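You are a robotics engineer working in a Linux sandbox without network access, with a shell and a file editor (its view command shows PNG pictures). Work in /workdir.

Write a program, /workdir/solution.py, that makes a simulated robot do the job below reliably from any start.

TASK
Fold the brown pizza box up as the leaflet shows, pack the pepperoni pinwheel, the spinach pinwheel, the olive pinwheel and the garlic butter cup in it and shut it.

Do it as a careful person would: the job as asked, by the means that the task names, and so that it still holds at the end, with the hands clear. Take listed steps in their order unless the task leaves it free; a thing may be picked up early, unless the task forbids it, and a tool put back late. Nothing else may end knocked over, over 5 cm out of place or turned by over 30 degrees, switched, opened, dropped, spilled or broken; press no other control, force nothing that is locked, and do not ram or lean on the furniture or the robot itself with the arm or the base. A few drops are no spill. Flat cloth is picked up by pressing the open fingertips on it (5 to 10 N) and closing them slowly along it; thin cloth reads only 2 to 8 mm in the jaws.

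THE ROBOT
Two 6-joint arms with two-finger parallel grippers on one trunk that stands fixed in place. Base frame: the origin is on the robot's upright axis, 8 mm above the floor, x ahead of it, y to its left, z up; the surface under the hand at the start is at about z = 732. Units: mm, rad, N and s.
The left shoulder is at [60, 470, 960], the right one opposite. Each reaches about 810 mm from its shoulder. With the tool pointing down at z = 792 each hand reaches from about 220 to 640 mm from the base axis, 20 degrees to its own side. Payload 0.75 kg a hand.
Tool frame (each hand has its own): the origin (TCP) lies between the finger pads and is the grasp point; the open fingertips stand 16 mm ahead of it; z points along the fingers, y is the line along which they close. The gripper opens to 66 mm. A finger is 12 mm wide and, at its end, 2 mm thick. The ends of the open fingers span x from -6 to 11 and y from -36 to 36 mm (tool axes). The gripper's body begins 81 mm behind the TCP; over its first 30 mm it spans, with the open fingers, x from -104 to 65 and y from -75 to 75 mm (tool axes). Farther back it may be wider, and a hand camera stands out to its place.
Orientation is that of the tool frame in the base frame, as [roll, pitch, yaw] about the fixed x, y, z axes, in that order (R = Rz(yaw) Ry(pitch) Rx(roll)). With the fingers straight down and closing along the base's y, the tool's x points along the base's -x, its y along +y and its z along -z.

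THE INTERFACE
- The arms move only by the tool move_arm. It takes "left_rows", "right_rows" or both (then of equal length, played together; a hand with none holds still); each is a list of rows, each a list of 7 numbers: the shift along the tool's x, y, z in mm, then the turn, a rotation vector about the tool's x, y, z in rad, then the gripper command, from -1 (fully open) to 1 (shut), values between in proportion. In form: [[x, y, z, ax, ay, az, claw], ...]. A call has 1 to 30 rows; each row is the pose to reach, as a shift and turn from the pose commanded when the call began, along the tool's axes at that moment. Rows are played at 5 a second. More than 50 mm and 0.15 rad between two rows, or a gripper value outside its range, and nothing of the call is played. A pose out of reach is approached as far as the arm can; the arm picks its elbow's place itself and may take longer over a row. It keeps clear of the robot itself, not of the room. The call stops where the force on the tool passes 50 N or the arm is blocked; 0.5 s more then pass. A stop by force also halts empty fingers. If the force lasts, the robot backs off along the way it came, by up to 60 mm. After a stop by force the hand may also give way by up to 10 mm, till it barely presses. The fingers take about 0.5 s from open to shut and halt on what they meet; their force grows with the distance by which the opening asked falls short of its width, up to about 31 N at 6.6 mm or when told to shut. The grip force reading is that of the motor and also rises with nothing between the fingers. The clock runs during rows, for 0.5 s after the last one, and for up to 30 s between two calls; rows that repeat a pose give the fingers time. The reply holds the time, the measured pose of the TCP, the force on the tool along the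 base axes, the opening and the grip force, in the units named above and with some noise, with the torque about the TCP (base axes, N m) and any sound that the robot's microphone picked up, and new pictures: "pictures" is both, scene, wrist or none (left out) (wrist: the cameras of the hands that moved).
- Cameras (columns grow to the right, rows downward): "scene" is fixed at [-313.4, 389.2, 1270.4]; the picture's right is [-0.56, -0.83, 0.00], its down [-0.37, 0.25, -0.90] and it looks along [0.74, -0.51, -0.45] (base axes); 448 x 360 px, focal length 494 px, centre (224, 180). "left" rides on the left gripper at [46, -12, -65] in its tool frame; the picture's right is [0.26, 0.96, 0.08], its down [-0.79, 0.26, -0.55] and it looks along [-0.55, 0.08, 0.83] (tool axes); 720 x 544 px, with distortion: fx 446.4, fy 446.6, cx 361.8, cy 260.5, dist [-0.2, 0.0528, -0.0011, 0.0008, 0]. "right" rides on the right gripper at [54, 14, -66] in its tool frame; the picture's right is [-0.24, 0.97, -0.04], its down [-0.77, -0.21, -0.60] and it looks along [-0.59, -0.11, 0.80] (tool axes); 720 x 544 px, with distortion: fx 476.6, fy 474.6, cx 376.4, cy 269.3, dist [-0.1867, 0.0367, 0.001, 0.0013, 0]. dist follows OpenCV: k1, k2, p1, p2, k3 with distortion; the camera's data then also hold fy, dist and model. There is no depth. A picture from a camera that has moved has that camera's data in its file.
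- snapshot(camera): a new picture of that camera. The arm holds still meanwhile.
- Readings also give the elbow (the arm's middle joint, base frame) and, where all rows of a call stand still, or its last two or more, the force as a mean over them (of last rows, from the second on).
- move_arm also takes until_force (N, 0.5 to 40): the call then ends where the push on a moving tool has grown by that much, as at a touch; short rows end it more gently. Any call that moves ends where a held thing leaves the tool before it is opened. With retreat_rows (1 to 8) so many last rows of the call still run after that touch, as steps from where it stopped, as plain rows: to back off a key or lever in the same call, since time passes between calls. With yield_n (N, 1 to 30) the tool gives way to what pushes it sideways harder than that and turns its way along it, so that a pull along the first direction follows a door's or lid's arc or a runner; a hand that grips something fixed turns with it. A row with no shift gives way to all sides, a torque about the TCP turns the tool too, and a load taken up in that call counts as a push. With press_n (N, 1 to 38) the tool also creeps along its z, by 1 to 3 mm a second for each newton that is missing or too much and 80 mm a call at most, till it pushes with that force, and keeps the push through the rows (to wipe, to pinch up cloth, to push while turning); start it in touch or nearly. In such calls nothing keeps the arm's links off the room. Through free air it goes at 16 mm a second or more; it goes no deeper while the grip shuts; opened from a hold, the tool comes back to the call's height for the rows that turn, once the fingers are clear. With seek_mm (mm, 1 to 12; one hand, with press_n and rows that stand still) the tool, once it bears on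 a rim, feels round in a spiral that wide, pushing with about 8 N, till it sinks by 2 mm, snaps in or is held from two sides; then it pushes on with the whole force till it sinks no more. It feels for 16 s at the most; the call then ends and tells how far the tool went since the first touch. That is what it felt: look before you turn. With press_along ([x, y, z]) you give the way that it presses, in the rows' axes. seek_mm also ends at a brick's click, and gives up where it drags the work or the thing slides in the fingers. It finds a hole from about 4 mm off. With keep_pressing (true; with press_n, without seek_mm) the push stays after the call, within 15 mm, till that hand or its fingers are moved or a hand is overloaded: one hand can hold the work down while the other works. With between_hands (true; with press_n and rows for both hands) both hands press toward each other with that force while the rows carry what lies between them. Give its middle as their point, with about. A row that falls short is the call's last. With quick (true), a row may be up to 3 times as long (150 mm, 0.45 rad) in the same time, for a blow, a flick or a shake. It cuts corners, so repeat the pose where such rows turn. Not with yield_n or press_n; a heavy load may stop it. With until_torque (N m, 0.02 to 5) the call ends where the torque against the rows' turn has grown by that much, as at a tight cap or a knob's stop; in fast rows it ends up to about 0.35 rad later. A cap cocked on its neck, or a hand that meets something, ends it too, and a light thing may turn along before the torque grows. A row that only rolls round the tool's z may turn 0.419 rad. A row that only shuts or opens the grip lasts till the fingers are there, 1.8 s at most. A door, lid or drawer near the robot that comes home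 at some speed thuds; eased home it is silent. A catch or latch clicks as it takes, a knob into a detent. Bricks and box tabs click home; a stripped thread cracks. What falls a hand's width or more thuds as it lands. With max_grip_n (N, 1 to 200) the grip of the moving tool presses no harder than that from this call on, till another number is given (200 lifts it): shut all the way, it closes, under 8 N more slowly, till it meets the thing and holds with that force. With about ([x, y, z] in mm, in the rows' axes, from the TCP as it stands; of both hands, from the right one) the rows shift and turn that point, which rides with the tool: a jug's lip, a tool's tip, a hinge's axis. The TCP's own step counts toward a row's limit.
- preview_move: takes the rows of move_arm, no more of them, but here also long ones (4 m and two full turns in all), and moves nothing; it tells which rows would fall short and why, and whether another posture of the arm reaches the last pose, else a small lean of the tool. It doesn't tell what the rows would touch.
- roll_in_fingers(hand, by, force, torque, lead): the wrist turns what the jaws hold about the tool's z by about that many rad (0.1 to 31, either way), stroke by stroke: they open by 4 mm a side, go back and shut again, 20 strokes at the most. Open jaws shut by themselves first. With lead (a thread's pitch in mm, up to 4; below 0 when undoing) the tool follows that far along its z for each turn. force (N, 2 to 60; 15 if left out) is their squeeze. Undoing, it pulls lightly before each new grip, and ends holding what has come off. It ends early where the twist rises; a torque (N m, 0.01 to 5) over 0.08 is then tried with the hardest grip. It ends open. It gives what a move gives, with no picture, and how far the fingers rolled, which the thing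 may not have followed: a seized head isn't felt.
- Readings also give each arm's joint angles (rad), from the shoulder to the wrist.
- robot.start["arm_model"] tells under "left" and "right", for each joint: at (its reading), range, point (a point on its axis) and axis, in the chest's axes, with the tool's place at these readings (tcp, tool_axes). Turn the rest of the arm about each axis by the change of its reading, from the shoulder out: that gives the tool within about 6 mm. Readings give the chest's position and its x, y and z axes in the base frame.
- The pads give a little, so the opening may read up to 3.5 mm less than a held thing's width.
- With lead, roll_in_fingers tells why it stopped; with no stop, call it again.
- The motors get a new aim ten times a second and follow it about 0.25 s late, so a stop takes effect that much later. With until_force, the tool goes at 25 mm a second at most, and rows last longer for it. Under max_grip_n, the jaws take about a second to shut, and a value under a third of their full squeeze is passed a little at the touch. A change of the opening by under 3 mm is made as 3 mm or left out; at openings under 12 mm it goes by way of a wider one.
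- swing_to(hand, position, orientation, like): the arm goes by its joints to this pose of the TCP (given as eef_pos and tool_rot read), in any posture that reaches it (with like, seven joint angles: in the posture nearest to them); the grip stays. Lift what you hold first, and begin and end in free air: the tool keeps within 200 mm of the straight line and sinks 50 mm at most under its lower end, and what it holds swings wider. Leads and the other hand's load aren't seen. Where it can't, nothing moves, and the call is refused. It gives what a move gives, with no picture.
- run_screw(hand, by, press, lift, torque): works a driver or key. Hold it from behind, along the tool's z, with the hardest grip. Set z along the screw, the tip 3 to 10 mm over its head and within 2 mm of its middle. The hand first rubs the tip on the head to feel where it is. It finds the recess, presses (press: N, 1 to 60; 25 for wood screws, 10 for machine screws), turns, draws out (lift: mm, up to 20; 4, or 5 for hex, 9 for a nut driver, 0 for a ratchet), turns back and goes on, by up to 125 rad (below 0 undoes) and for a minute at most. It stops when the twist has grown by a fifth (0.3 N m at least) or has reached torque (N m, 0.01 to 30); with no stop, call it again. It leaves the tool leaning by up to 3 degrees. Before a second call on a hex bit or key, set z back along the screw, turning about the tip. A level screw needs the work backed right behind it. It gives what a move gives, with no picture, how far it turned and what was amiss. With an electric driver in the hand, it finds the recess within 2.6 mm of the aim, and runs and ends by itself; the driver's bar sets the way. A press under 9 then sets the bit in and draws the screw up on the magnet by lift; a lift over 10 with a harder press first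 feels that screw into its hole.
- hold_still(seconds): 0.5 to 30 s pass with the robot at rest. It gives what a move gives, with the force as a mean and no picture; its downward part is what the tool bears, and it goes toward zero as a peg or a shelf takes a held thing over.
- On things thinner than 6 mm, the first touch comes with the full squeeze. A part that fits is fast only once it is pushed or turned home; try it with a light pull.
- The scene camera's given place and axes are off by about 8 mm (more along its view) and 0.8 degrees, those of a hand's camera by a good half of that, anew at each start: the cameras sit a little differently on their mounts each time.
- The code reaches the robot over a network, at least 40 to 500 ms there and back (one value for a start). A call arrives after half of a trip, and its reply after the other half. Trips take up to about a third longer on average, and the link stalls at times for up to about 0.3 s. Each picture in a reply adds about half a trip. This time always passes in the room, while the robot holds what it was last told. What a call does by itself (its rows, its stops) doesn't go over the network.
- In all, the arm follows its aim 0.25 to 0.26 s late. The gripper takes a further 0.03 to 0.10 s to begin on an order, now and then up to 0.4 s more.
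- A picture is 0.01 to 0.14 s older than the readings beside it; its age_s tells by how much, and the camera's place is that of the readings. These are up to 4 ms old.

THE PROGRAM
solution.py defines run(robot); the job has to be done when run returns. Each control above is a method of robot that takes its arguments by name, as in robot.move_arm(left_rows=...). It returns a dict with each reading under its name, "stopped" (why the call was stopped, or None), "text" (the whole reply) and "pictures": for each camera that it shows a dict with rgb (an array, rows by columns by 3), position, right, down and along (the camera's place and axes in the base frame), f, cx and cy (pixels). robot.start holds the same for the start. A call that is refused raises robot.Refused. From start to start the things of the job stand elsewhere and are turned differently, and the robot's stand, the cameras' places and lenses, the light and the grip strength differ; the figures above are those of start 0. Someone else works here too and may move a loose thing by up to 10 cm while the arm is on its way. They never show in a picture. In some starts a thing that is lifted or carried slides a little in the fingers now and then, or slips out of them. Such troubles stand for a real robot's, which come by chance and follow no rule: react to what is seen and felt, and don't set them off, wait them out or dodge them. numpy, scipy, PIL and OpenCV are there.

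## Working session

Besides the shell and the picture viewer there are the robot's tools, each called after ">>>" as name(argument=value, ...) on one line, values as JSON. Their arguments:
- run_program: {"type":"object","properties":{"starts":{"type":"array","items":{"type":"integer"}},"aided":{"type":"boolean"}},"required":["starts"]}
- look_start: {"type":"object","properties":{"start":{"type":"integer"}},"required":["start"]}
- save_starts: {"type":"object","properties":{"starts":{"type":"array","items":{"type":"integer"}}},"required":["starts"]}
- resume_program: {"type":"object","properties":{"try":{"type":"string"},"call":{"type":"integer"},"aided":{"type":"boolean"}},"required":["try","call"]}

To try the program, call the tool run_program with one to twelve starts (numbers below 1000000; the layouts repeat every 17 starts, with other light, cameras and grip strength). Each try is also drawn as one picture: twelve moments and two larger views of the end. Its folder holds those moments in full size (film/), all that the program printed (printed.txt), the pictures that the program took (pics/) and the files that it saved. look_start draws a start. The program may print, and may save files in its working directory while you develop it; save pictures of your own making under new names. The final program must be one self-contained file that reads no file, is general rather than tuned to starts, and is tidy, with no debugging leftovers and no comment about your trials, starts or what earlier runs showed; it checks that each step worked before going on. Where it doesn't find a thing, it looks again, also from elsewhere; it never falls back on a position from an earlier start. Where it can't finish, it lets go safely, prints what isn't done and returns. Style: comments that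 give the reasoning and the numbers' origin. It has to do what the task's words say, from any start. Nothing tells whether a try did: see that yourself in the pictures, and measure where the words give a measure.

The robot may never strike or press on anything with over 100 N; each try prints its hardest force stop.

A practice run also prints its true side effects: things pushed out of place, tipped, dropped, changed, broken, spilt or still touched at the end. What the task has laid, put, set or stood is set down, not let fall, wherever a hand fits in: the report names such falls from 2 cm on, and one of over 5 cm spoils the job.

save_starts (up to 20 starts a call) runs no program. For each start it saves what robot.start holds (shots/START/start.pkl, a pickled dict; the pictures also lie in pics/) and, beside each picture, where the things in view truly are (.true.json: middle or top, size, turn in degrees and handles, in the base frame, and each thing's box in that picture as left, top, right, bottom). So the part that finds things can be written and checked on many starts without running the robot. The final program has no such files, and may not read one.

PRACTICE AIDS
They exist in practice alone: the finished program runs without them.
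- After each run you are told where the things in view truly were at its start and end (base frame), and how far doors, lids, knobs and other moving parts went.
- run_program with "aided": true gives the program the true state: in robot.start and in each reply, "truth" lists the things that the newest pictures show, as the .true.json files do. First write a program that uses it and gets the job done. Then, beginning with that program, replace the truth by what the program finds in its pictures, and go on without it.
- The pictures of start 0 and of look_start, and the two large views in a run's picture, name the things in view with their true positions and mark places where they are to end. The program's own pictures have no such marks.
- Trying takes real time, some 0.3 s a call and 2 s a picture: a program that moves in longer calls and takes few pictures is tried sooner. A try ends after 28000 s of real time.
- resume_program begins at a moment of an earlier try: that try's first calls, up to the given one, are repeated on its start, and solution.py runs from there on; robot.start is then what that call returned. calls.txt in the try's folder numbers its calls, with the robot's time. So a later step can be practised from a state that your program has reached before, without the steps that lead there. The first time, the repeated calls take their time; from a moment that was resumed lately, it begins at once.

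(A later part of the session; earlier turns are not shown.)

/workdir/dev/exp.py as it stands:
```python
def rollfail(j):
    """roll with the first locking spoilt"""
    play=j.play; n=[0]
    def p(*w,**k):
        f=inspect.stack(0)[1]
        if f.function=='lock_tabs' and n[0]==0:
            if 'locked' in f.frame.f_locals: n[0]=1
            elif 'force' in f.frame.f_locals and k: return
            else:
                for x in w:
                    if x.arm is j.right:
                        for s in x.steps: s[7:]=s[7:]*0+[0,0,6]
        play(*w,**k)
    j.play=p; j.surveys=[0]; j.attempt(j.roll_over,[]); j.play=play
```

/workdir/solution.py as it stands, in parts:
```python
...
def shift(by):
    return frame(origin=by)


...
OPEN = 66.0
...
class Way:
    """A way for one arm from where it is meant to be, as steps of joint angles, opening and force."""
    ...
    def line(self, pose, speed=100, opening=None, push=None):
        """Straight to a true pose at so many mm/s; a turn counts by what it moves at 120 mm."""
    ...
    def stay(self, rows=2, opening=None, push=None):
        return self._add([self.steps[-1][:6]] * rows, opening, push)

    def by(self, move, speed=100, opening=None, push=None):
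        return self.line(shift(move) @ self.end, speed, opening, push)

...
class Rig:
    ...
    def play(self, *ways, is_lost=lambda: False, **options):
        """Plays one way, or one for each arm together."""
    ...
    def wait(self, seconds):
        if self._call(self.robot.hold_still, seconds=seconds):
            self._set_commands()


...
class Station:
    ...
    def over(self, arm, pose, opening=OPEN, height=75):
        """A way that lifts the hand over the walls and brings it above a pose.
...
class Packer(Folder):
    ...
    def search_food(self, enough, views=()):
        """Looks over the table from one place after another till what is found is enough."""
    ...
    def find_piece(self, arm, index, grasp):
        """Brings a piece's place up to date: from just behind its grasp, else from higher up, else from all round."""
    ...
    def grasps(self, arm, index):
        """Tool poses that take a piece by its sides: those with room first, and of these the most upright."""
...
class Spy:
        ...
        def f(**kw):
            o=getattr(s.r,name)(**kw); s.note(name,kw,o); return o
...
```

```bash
cd /workdir
sed -n '/    def end_contact/,/    def slide/p' runs/053_start133/solution.py; ./lg 059_start134 'STEP open' 'DONE open' 130 | grep -n "lid=" | head -3; grep "DONE" runs/059_start134/printed.txt | grep -o "DONE [a-z]*\|\b\(lid\|back\).-\?[0-9]\+" | tr '\n' ' '
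cat >> dev/exp.py <<'EOF'

def griptest(j):
    j.food=j.search_food(lambda f:len(f)>=4)[:4]; j.food.sort(key=lambda f:-f[1]); a=j.left
    def rd(): return f"{a.gap:.1f}/{j.rig.reply['left_grasp_force']:.1f}"
    for i in (2,1):
        g=j.grasps(a,i)[0]; f=j.food[i]; j.find_piece(a,i,g); g=j.grasps(a,i)[0]; j.find_piece(a,i,g); g=j.grasps(a,i)[0]
        j.play(j.over(a,g,height=64).line(shift(25*Z)@g,60).line(g,40))
        for mg,first in ((2,60),(2,59),(2,58),(1,60),(1,59),(1,58),(200,60),(200,59),(200,58)):
            o=[]; extra=0
            for op in np.arange(first,35,-3.1):
                j.rig.play(Way(a).stay(1,opening=op),max_grip_n=mg); o.append(f'{op:.1f}:'+rd())
                if j.rig.reply['left_grasp_force']>(1.5 if mg>9 else .8):
                    extra+=1
                    if extra>2 or mg>9: break
            j.rig.wait(1); o.append(rd()); print('G step',i,mg,*o[2:])
            j.rig.play(Way(a).stay(1,opening=OPEN))
        for mg in (2,2,2,1,1,1):
            t=j.rig.reply['clock']; o=[]
            j.rig.play(Way(a).by(.5*Z*(1 if mg==2 else -1),opening=0),max_grip_n=mg)
            for k in range(7):
                o.append(f"{j.rig.reply['clock']-t:.1f}s:"+rd()); j.rig.wait(.5)
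            print('G shut',i,mg,*o); j.rig.play(Way(a).stay(1,opening=OPEN))
        j.play(Way(a).by(70*Z))
EOF
./mk griptest 059_128 begin -n
```

```text
    def end_contact(self, arm, clearance=None):
        """The tool pose, in the box's frame, with a fingertip at this arm's end of the box.

        Without a clearance, it is where the finger can come down freely.
        """
        if arm is self.left:
            y, z, lean = (INNER_EDGE, -1, 30) if self.box.angles["front"] < 45 else (FRONT + HALF_CARD, 9, 30)
        else:
            y, z, lean = (FLAP_EDGE, -1, 7) if self.box.angles["flap"] < 45 else (FLAP - HALF_CARD, -1, 12)
        if clearance is None:
            clearance = 10 + self.overhang * (arm is self.right)
        return tip_at((15, y + arm.side * clearance, z), leaning(arm.side * Y, lean, -X), arm.side * OPEN / 2)

    def slide(self, arms, move, spin):
2:[1157 2578s] P move_box:1056 l[0 -1 99] d[0.1 -0.6 0.7] F[5 -3 -3] g66/0.0 | 385 176 734 yaw 3 front=89 top=89 lid=3 flap=68 fS=89
51:[1220 2702s] P walk_under:1107 r[8 -296 7] d[-4.3 4 -0.7] F[-2 -9 -4] g66/0.0 l[-4 1 2] d[0.6 0.5 -2] F[-2 8 21] g66/0.0 | lid=6 f
52:[1221 2709s] P walk_under:1108 r[1 -285 18] d[-1.3 13.2 6] F[5 2 -5] g66/0.1 | 392 87 734 yaw 2 back=4 lid=8 flap=68
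DONE begin DONE clear DONE centre DONE fside DONE nside DONE fears DONE bears DONE front DONE roll DONE back lid=3 DONE fwing DONE nwing DONE flap DONE open back=37 lid=8 DONE pack back=37 lid=8 resume runs/059_start128 31
```

```bash
cd /workdir && wc -l src/*.py
```

```text
   93 src/10_geom.py
  263 src/20_arm.py
  149 src/30_cam.py
  114 src/40_box.py
  166 src/50_see.py
   69 src/60_food.py
  139 src/70_job.py
  413 src/75_fold.py
  186 src/80_pack.py
   60 src/90_run.py
 1652 total
```

>>> resume_program(try="runs/059_start128", call=31, aided=true)

```text
start 128: the program ran to its end; ended at 509 s after 308 calls; force stops 0; side effects: pinwheel broken; picture: runs/060_start128/film.png
truly, at the start (base frame, mm): brown pizza box middle [334.0, -162.0, 737.0], turned 173.0 degrees; pepperoni pinwheel middle [374.0, 196.0, 746.0], turned 135.0 degrees; brown pizza box inside top [334.0, -164.0, 738.0], turned 173.0 degrees; spinach pinwheel middle [471.0, 130.0, 746.0], turned 127.0 degrees; olive pinwheel middle [370.0, 91.0, 746.0], turned -8.0 degrees; garlic butter cup middle [543.0, 130.0, 745.0], turned 93.0 degrees; brown pizza box front wall middle [350.0, -41.0, 737.0], turned to -0.0 degrees (shut 90.0, open 0.0); brown pizza box wall top middle [353.0, -12.0, 737.0], turned to -0.0 degrees (shut 90.0, open 0.0); brown pizza box inner wall middle [357.0, 16.0, 737.0], turned to 0.0 degrees (shut 90.0, open 0.0); brown pizza box right side middle [218.0, -147.0, 737.0], turned to -0.0 degrees (shut 90.0, open 0.0); brown pizza box left side middle [450.0, -177.0, 737.0], turned to 0.0 degrees (shut 90.0, open 0.0); brown pizza box left front ear middle [466.0, -55.0, 737.0], turned to -0.0 degrees (shut 90.0, open 0.0); brown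 pizza box back wall middle [318.0, -283.0, 737.0], turned to -0.0 degrees (shut 90.0, open 0.0); brown pizza box right back ear middle [202.0, -268.0, 737.0], turned to 0.0 degrees (shut 90.0, open 0.0); brown pizza box left back ear middle [434.0, -298.0, 737.0], turned to 0.0 degrees (shut 90.0, open 0.0); brown pizza box lid middle [303.0, -399.0, 737.0], turned to 0.0 degrees (shut 90.0, open 0.0)
truly, at the end (base frame, mm): brown pizza box middle [334.0, -162.0, 737.0], turned 173.0 degrees; pepperoni pinwheel middle [374.0, 196.0, 746.0], turned 135.0 degrees; brown pizza box inside top [334.0, -164.0, 738.0], turned 173.0 degrees; spinach pinwheel middle [469.0, 130.0, 746.0], turned 125.0 degrees; olive pinwheel middle [370.0, 91.0, 746.0], turned -8.0 degrees; garlic butter cup middle [543.0, 131.0, 745.0], turned 91.0 degrees; brown pizza box inner wall middle [357.0, 16.0, 737.0], turned to 0.0 degrees (shut 90.0, open 0.0); brown pizza box back wall middle [318.0, -283.0, 737.0], turned to -0.0 degrees (shut 90.0, open 0.0); brown pizza box wall top middle [353.0, -12.0, 737.0], turned to -0.0 degrees (shut 90.0, open 0.0); brown pizza box left front ear middle [466.0, -55.0, 737.0], turned to -0.0 degrees (shut 90.0, open 0.0); brown pizza box lid middle [303.0, -399.0, 737.0], turned to 0.0 degrees (shut 90.0, open 0.0); brown pizza box left back ear middle [434.0, -298.0, 737.0], turned to 0.0 degrees (shut 90.0, open 0.0); brown pizza box left lid wing middle [409.0, -416.0, 737.0], turned to 0.0 degrees (shut 90.0, open 0.0); brown pizza box front wall middle [350.0, -41.0, 737.0], turned to -0.0 degrees (shut 90.0, open 0.0); brown pizza box right lid wing middle [197.0, -389.0, 737.0], turned to 0.0 degrees (shut 90.0, open 0.0); brown pizza box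 right back ear middle [202.0, -268.0, 737.0], turned to 0.0 degrees (shut 90.0, open 0.0)
truly, parts that move: brown pizza box front wall turns from 90 (shut) to 0 (open) degrees: -0 at the start, -0 to -0 on the way, -0 at the end; brown pizza box wall top turns from 90 (shut) to 0 (open) degrees: -0 at the start, -0 to -0 on the way, -0 at the end; brown pizza box inner wall turns from 90 (shut) to 0 (open) degrees: 0 at the start, 0 to 0 on the way, 0 at the end; brown pizza box right side turns from 90 (shut) to 0 (open) degrees: -0 at the start, -0 to -0 on the way, -0 at the end; brown pizza box left side turns from 90 (shut) to 0 (open) degrees: 0 at the start, 0 to 0 on the way, 0 at the end; brown pizza box left front ear turns from 90 (shut) to 0 (open) degrees: -0 at the start, -0 to -0 on the way, -0 at the end; brown pizza box back wall turns from 90 (shut) to 0 (open) degrees: -0 at the start, -0 to -0 on the way, -0 at the end; brown pizza box right back ear turns from 90 (shut) to 0 (open) degrees: 0 at the start, 0 to 0 on the way, 0 at the end
```

```bash
cd /workdir && grep '^G ' runs/060*/printed.txt | cut -c1-400; grep -n "def griptest" -A60 dev/exp.py
```

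```text
G step 2 2 53.8:53.0/0.0 50.7:50.0/0.1 47.6:48.8/2.7 44.5:48.8/2.9 41.4:48.8/3.1 48.8/2.8
G step 2 2 52.8:52.9/0.1 49.7:49.1/0.7 46.6:48.6/2.0 43.5:48.6/2.2 40.4:48.6/2.2 48.6/2.0
G step 2 2 51.8:51.7/0.0 48.7:48.6/2.2 45.6:48.6/2.1 42.5:48.6/2.1 48.6/2.8
G step 2 1 53.8:52.5/0.0 50.7:49.0/0.9 47.6:49.0/1.2 44.5:49.0/0.5 41.4:49.0/0.5 38.3:49.0/1.3 49.0/0.7
G step 2 1 52.8:52.0/0.0 49.7:48.6/2.1 46.6:48.6/2.1 43.5:48.6/1.6 48.6/2.1
G step 2 1 51.8:50.0/0.0 48.7:48.3/4.0 45.6:48.5/3.3 42.5:48.5/3.0 48.5/3.1
G step 2 200 53.8:54.1/0.1 50.7:51.0/0.0 47.6:48.5/3.4 48.5/2.6
G step 2 200 52.8:53.0/0.1 49.7:50.0/0.1 46.6:48.3/7.8 48.3/7.9
G step 2 200 51.8:52.0/0.3 48.7:49.1/0.0 45.6:48.1/12.8 48.1/12.7
G shut 2 2 1.2s:54.1/0.0 2.5s:49.0/2.1 3.8s:49.0/2.1 5.1s:48.8/2.7 6.4s:48.8/2.2 7.7s:48.8/1.9 9.1s:48.8/2.3
G shut 2 2 1.7s:49.1/2.2 3.0s:49.1/2.2 4.3s:49.1/2.5 5.6s:49.1/2.0 7.0s:49.1/2.4 8.3s:49.1/2.4 9.6s:49.1/2.7
G shut 2 2 1.8s:49.1/2.8 3.1s:49.1/2.7 4.4s:49.1/3.2 5.7s:49.1/3.6 7.0s:49.1/2.9 8.4s:49.1/3.3 9.7s:49.1/3.3
G shut 2 1 1.6s:51.0/0.0 2.9s:49.1/2.9 4.2s:49.1/3.3 5.5s:49.1/2.9 6.8s:49.1/2.1 8.1s:49.1/3.3 9.5s:49.1/3.7
G shut 2 1 1.6s:49.3/3.3 2.9s:49.1/3.0 4.2s:49.1/2.8 5.5s:49.1/2.3 6.9s:49.1/3.0 8.2s:49.1/2.4 9.5s:49.1/2.8
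G shut 2 1 1.3s:54.1/0.0 2.6s:49.0/2.8 3.9s:49.0/2.9 5.2s:49.0/2.8 6.6s:49.0/3.1 7.9s:49.0/2.6 9.2s:49.0/2.8
G step 1 2 53.8:53.0/0.1 50.7:50.8/0.0 47.6:47.3/7.1 44.5:44.0/0.0 41.4:40.6/1.0 38.3:40.6/1.7 40.6/1.6
G step 1 2 52.8:53.6/0.1 49.7:50.7/0.0 46.6:45.1/0.2 43.5:42.2/0.8 40.4:40.8/1.9 37.3:40.8/1.9 40.8/1.6
G step 1 2 51.8:50.8/0.0 48.7:47.8/0.0 45.6:44.9/0.1 42.5:42.0/0.6 39.4:39.8/0.1 36.3:36.0/0.3 36.0/1.0
G step 1 1 53.8:54.1/0.2 50.7:51.0/0.0 47.6:47.9/0.0 44.5:45.1/0.1 41.4:42.0/0.0 38.3:38.9/0.0 35.2:36.4/1.0 36.4/0.9
G step 1 1 52.8:50.8/0.0 49.7:47.9/0.0 46.6:45.1/0.0 43.5:42.0/0.0 40.4:38.9/0.0 37.3:36.4/0.9 36.4/1.4
G step 1 1 51.8:53.0/0.0 48.7:49.0/0.0 45.6:46.1/0.1 42.5:43.0/0.0 39.4:40.0/0.0 36.3:36.6/6.2 36.7/0.1
G step 1 200 53.8:53.7/0.2 50.7:50.8/0.0 47.6:47.8/0.0 44.5:44.9/0.2 41.4:41.8/0.1 38.3:37.7/0.1 35.2:34.9/0.1 34.9/0.1
G step 1 200 52.8:52.9/0.1 49.7:49.8/0.1 46.6:46.8/0.1 43.5:43.9/0.2 40.4:40.8/0.1 37.3:36.7/0.1 36.7/0.1
G step 1 200 51.8:51.9/0.0 48.7:48.8/0.1 45.6:45.7/0.0 42.5:42.8/0.0 39.4:39.8/0.2 36.3:36.7/0.1 36.7/0.0
G shut 1 2 1.6s:49.8/0.0 2.9s:33.2/3.9 4.2s:32.0/3.7 5.5s:32.0/3.2 6.8s:32.0/3.5 8.2s:32.0/3.4 9.5s:32.0/3.7
G shut 1 2 1.1s:57.0/0.0 2.4s:36.0/0.1 3.7s:32.1/10.1 5.0s:32.1/2.7 6.3s:32.1/3.0 7.7s:32.1/2.4 9.0s:32.1/3.3
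G shut 1 2 1.6s:48.5/0.1 2.9s:33.8/0.8 4.2s:32.0/2.8 5.5s:32.1/3.1 6.8s:32.1/2.6 8.2s:32.1/3.3 9.5s:32.1/3.3
G shut 1 1 1.6s:51.0/0.0 2.9s:33.8/2.3 4.2s:33.3/1.4 5.5s:33.3/1.3 6.8s:33.3/0.9 8.2s:33.3/1.3 9.5s:33.3/0.7
G shut 1 1 1.1s:57.0/0.1 2.4s:36.0/0.1 3.7s:33.3/0.8 5.0s:33.3/0.1 6.3s:33.3/1.2 7.6s:33.3/1.4 9.0s:33.3/1.0
G shut 1 1 1.5s:53.0/0.0 2.8s:34.0/4.8 4.1s:32.6/1.5 5.4s:32.6/1.6 6.8s:32.6/1.8 8.1s:32.6/1.8 9.4s:32.6/1.9
16:def griptest(j):
17-    j.food=j.search_food(lambda f:len(f)>=4)[:4]; j.food.sort(key=lambda f:-f[1]); a=j.left
18-    def rd(): return f"{a.gap:.1f}/{j.rig.reply['left_grasp_force']:.1f}"
19-    for i in (2,1):
20-        g=j.grasps(a,i)[0]; f=j.food[i]; j.find_piece(a,i,g); g=j.grasps(a,i)[0]; j.find_piece(a,i,g); g=j.grasps(a,i)[0]
21-        j.play(j.over(a,g,height=64).line(shift(25*Z)@g,60).line(g,40))
22-        for mg,first in ((2,60),(2,59),(2,58),(1,60),(1,59),(1,58),(200,60),(200,59),(200,58)):
23-            o=[]; extra=0
24-            for op in np.arange(first,35,-3.1):
25-                j.rig.play(Way(a).stay(1,opening=op),max_grip_n=mg); o.append(f'{op:.1f}:'+rd())
26-                if j.rig.reply['left_grasp_force']>(1.5 if mg>9 else .8):
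27-                    extra+=1
28-                    if extra>2 or mg>9: break
29-            j.rig.wait(1); o.append(rd()); print('G step',i,mg,*o[2:])
30-            j.rig.play(Way(a).stay(1,opening=OPEN))
31-        for mg in (2,2,2,1,1,1):
32-            t=j.rig.reply['clock']; o=[]
33-            j.rig.play(Way(a).by(.5*Z*(1 if mg==2 else -1),opening=0),max_grip_n=mg)
34-            for k in range(7):
35-                o.append(f"{j.rig.reply['clock']-t:.1f}s:"+rd()); j.rig.wait(.5)
36-            print('G shut',i,mg,*o); j.rig.play(Way(a).stay(1,opening=OPEN))
37-        j.play(Way(a).by(70*Z))
```

```bash
cd /workdir && cat src/10_geom.py src/20_arm.py
```

```text
import itertools
import re
from contextlib import suppress

import cv2
import numpy as np
from scipy.optimize import least_squares
from scipy.spatial.transform import Rotation

HANDS = ("left", "right")
X, Y, Z = np.eye(3)
LEVEL = X + Y  # as a factor, it drops the height


class Failed(Exception):
    """A step could not be finished; the text says which."""


# --------------------------------------------------------------------------- geometry

def vec(*values):
    return np.array(values, float)


def unit(v):
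    return v / (np.linalg.norm(v, axis=-1, keepdims=True) + 1e-12)


def dot(a, b):
    return (a * b).sum(-1)


def norm(v):
    return np.linalg.norm(v, axis=-1)


def sin(degrees):
    return np.sin(np.radians(degrees))


def cos(degrees):
    return np.cos(np.radians(degrees))


def rot(rotvec):
    return cv2.Rodrigues(np.asarray(rotvec, float))[0]


def turn(axis, degrees):
    return rot(np.asarray(axis, float) * np.radians(degrees))


def rotvec(matrix):
    return Rotation.from_matrix(matrix).as_rotvec()


def frame(axes=np.eye(3), origin=(0, 0, 0)):
    """A rigid pose as a 4 x 4 matrix."""
    pose = np.eye(4)
    pose[:3, :3], pose[:3, 3] = axes, origin
    return pose


def shift(by):
    return frame(origin=by)


def inverse(pose):
    return frame(pose[:3, :3].T, -pose[:3, :3].T @ pose[:3, 3])


def apply(pose, points):
    return np.asarray(points, float) @ pose[:3, :3].T + pose[:3, 3]


def nudge(change):
    """A small pose change from three shifts in mm and three turns in mrad."""
    return frame(rot(change[3:6] / 1000), change[:3])


def hinge(point, axis, degrees):
    """The turn about a line."""
    axes = turn(axis, degrees)
    return frame(axes, point - axes @ point)


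def pointing(along, camera_side):
    """Tool axes with the fingers along one direction and the camera toward another."""
    z = unit(np.asarray(along, float))
    y = unit(np.cross(z, camera_side))
    return np.column_stack([np.cross(y, z), y, z])


# --------------------------------------------------------------------------- arms

OPEN = 66.0
WRIST_TO_TOOL = 200
TIP = vec(3, 0, 16.2)  # middle of the shut fingertips in the tool frame


def tip_at(point, axes, side=0.0):
    """The tool pose that puts a fingertip, `side` mm along the tool's y, on a point."""
    return frame(axes, np.asarray(point, float) - axes @ (TIP + side * Y))


class Arm:
    """Kinematics of one arm, with the errors of its joints.

    Joint angles are always as the motors read them. `read_pose` is the pose that the robot
    would report for them, `pose` the true one, which differs by the joints' zero offsets.
    """

    JOINTS = [0, 1, 3, 4, 5, 6]  # the third of the seven readings is a dummy
    # A joint stops short of its command by sag * load + direction * (drag + load_drag * |load|),
    # in rad, with the load of gravity in N m. Fitted to free moves; the rest is about 1 mm.
    SAG = vec(0, 3.2, 1.6, 12, 2.5, 0) / 1000
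    DRAG = vec(2.8, 9, 5.3, 1.9, 4, 2) / 1000
    LOAD_DRAG = vec(0, 1.4, 0.5, 2.2, 0, 0) / 1000
    STIFFNESS = vec(150, 195, 300, 50, 120, 30)  # N m / rad, from pressing on the table

    def __init__(self, name, start):
        model, chest = start["arm_model"][name], np.array(start["chest position"])
        self.name, self.side = name, 1 if name == "left" else -1
        self.zero = np.array(model["at"])[self.JOINTS]
        self.limits = np.array(model["range"])[self.JOINTS] + [0.08, -0.08]
        self.limits[2, 0] = 0.3  # the elbow is straight at 0.2 rad
        self.points = np.array(model["point"])[self.JOINTS] + chest
        self.axes = unit(np.array(model["axis"])[self.JOINTS])
        self.tool = frame(rot(rotvec(np.array(model["tool_axes"]).T)), model["tcp"] + chest)
        self.offsets = np.zeros(6)
        self.read(start)
        self.command = self.read_pose(self.q)  # the pose that the robot was last told
        self.aim = self.q.copy()  # where the joints are meant to be
        self.heading = np.zeros(6)  # which way each joint went last, -1 to 1
        self.push = np.zeros(3)  # the force that the tool is meant to exert
        self.opening = OPEN

    def read(self, reply):
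        read = frame(Rotation.from_euler("xyz", reply[self.name + "_tool_rot"]).as_matrix(),
                     reply[self.name + "_eef_pos"])
        # The pose is reported more finely than the angles, so these are refined from it.
        angles = np.array(reply[self.name + "_joint angles"])[self.JOINTS]
        self.q = self._solve(read, angles, limited=False)[0]
        self.gap = reply[self.name + "_finger_gap"]

    def _chain(self, q):
        """The tool's pose, and each joint's point and axis."""
        axes, origin, points, directions = np.eye(3), np.zeros(3), [], []
        for point, axis, angle in zip(self.points, self.axes, q - self.zero):
            points.append(axes @ point + origin)
            directions.append(axes @ axis)
            axes = axes @ rot(axis * angle)
            origin = points[-1] - axes @ point
        return frame(axes, origin) @ self.tool, np.array(points), np.array(directions)

    def read_pose(self, q):
        return self._chain(q)[0]

    def pose(self, q=None):
        return self.read_pose((self.q if q is None else q) + self.offsets)

    @property
    def lag(self):
        """From where the fingertips are to where they are meant to be."""
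        return apply(self.pose(self.aim), TIP) - apply(self.pose(), TIP)

    def _solve(self, target, q, limited=True):
        lever = WRIST_TO_TOOL  # weighs turns against shifts
        for _ in range(40):
            pose, points, axes = self._chain(q)
            error = np.r_[target[:3, 3] - pose[:3, 3], lever * rotvec(target[:3, :3] @ pose[:3, :3].T)]
            if np.linalg.norm(error) < 0.05:
                break
            jacobian = np.vstack([np.cross(axes, pose[:3, 3] - points).T, lever * axes.T])
            step = np.linalg.solve(jacobian.T @ jacobian + 30 * np.eye(6), jacobian.T @ error)
            q = q + step / max(1, np.abs(step).max() / 0.4)
            if limited:
                q = np.clip(q, *self.limits.T)
        return q, np.linalg.norm(error)

    def solve(self, target, near=None):
        """Joint angles for a true pose, and by how many mm they miss it."""
        if near is not None:
            q, miss = self._solve(target, near + self.offsets)
            return q - self.offsets, miss
        for roll in (0, 2, -2):
            q, miss = self.solve(target, vec(0.7, 0.4, 1.2, 0, 1.2, roll))
            if miss < 0.1:
                break
        return q, miss

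    def reaches(self, pose):
        return self.solve(pose)[1] < 0.1

    def lead(self, q, heading, push):
        """How far the command has to lie beyond q to get there and exert this force."""
        pose, points, axes = self._chain(q)
        # Upper arm, forearm and hand: the last joint that bears each, its kg and its middle.
        links = ((1, 0.8, 0.4 * points[1] + 0.6 * points[2]), (2, 0.75, 0.4 * points[2] + 0.6 * points[4]),
                 (5, 0.95, apply(pose, (15, 0, -125))))
        load = sum(9.81e-3 * mass * np.cross(axes, middle - points)[:, 2] * (np.arange(6) <= last)
                   for last, mass, middle in links)
        torque = np.cross(axes, apply(pose, TIP) - points) @ push / 1000
        return self.SAG * load + heading * (self.DRAG + self.LOAD_DRAG * np.abs(load)) + torque / self.STIFFNESS


class Way:
    """A way for one arm from where it is meant to be, as steps of joint angles, opening and force."""

    def __init__(self, arm):
        self.arm = arm
        self.steps = [np.r_[arm.aim, arm.opening, arm.push]]

    def _add(self, angles, opening, push):
        before = self.steps[-1][6:]
        after = np.r_[before[0] if opening is None else opening, before[1:] if push is None else push]
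        self.steps += list(np.hstack([angles, np.linspace(before, after, len(angles) + 1)[1:]]))
        return self

    def _reach(self, pose, near):
        q, miss = self.arm.solve(pose, near)
        if miss > 3:
            raise Failed(f"the {self.arm.name} hand cannot reach {pose[:3, 3].round()}")
        return q

    def line(self, pose, speed=100, opening=None, push=None):
        """Straight to a true pose at so many mm/s; a turn counts by what it moves at 120 mm."""
        q = self.steps[-1][:6]
        begin = self.arm.pose(q)
        move, spin = pose[:3, 3] - begin[:3, 3], rotvec(begin[:3, :3].T @ pose[:3, :3])
        count = int(max(np.linalg.norm(move), 120 * np.linalg.norm(spin)) * ROWS_PER_S / speed) + 1
        angles = []
        for part in np.arange(1, count + 1) / count:
            q = self._reach(frame(begin[:3, :3] @ rot(spin * part), begin[:3, 3] + move * part), q)
            angles.append(q)
        return self._add(angles, opening, push)

    def through(self, poses, push=None):
        """One row for each true pose, so that two hands can keep in step."""
        angles = [self.steps[-1][:6]]
        for pose in poses:
            angles.append(self._reach(pose, angles[-1]))
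        return self._add(angles[1:], None, push)

    def swing(self, pose, opening=None):
        """By the joints to a true pose; for free air, where the wrist may have to unwind."""
        begin, end = self.steps[-1][:6], self._reach(pose, None)
        count = int(np.abs(end - begin).max() / 0.1) + 1
        return self._add(np.linspace(begin, end, count + 1)[1:], opening, np.zeros(3))

    def stay(self, rows=2, opening=None, push=None):
        return self._add([self.steps[-1][:6]] * rows, opening, push)

    def by(self, move, speed=100, opening=None, push=None):
        return self.line(shift(move) @ self.end, speed, opening, push)

    @property
    def end(self):
        return self.arm.pose(self.steps[-1][:6])


ROWS_PER_S, ROWS_PER_CALL = 5, 30


class Rig:
    """Plays ways on the robot and keeps the arms' readings."""

    def __init__(self, robot):
        self.robot = robot
        self.arms = {name: Arm(name, robot.start) for name in HANDS}
        self.reply = robot.start
        self.heard = ""

    def _call(self, control, **arguments):
        """Makes one call. Where the robot stopped since it thinks a held thing gone, this gives that row."""
        try:
            self.reply = control(**arguments)
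        except self.robot.Refused as refusal:
            raise Failed(f"a move was refused: {refusal}") from None
        self.heard += self.reply["text"]
        for arm in self.arms.values():
            arm.read(self.reply)
        stop = self.reply["stopped"] or ""
        if "left the tool" in stop:
            return int((re.findall(r"row (\d+)", stop) or [1])[0])
        if stop or "out of reach" in self.reply["text"]:
            raise Failed(stop or "a pose was out of reach")
        return None

    def _set_commands(self):
        """Rows count from a command that is never reported and that any stop changes, for both arms.

        A short absolute move makes it known again.
        """
        for _ in range(3):
            if not any([self._call(self.robot.swing_to, hand=arm.name, position=arm.command[:3, 3].tolist(),
                                   orientation=Rotation.from_matrix(arm.command[:3, :3]).as_euler("xyz").tolist(),
                                   like=np.insert(arm.q, 2, 0).tolist()) for arm in self.arms.values()]):
                return
        raise Failed("the arms keep stopping")

    def anchor(self):
        """Begins afresh from where the arms are, without any push."""
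        for arm in self.arms.values():
            arm.command = shift(3 * Z) @ arm.read_pose(arm.q)
        self._set_commands()
        for arm in self.arms.values():
            arm.aim, arm.push = arm.q.copy(), np.zeros(3)

    @staticmethod
    def _commands(way, length):
        """The commands, as joint angles and opening, that make the arm follow a way."""
        arm, steps = way.arm, way.steps + way.steps[-1:] * (length - len(way.steps))
        commands = [np.r_[arm._solve(arm.command, arm.aim, limited=False)[0], arm.opening]]
        for before, step in zip(steps, steps[1:]):
            arm.heading = np.clip(arm.heading + (step - before)[:6] / 0.002, -1, 1)
            commands.append(np.r_[step[:6] + arm.lead(step[:6], arm.heading, step[7:]), step[6]])
        arm.aim, arm.opening, arm.push = steps[-1][:6], steps[-1][6], steps[-1][7:]
        return np.array(commands)

    def play(self, *ways, is_lost=lambda: False, **options):
        """Plays one way, or one for each arm together."""
        length = max(len(way.steps) for way in ways)
        commands = {way.arm: self._commands(way, length) for way in ways}
        rows = {arm: [] for arm in commands}
        for index in range(1, length):
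            jumps = [inverse(arm.read_pose(c[index - 1, :6])) @ arm.read_pose(c[index, :6])
                     for arm, c in commands.items()]
            # A row may be 50 mm and 0.15 rad long.
            parts = 1 + int(max(max(np.linalg.norm(jump[:3, 3]) / 45, np.linalg.norm(rotvec(jump[:3, :3])) / 0.14)
                                for jump in jumps))
            for arm, c in commands.items():
                rows[arm] += [(arm.read_pose(row[:6]), np.clip(row[6], 0, OPEN))
                              for row in np.linspace(c[index - 1], c[index], parts + 1)[1:]]
        while rows[ways[0].arm]:
            call = {}
            for arm in rows:
                back = inverse(arm.command)
                call[arm.name + "_rows"] = [
                    np.r_[(back @ pose)[:3, 3], rotvec((back @ pose)[:3, :3]), 1 - 2 * opening / OPEN].tolist()
                    for pose, opening in rows[arm][:ROWS_PER_CALL]]
            stopped_at = self._call(self.robot.move_arm, **call, **options)
            for arm in rows:
                played, rows[arm] = rows[arm][:stopped_at or ROWS_PER_CALL], rows[arm][stopped_at or ROWS_PER_CALL:]
                arm.command = played[-1][0]
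            if stopped_at and is_lost():
                self.anchor()
                return
            if stopped_at:
                self._set_commands()

    def wait(self, seconds):
        if self._call(self.robot.hold_still, seconds=seconds):
            self._set_commands()
```

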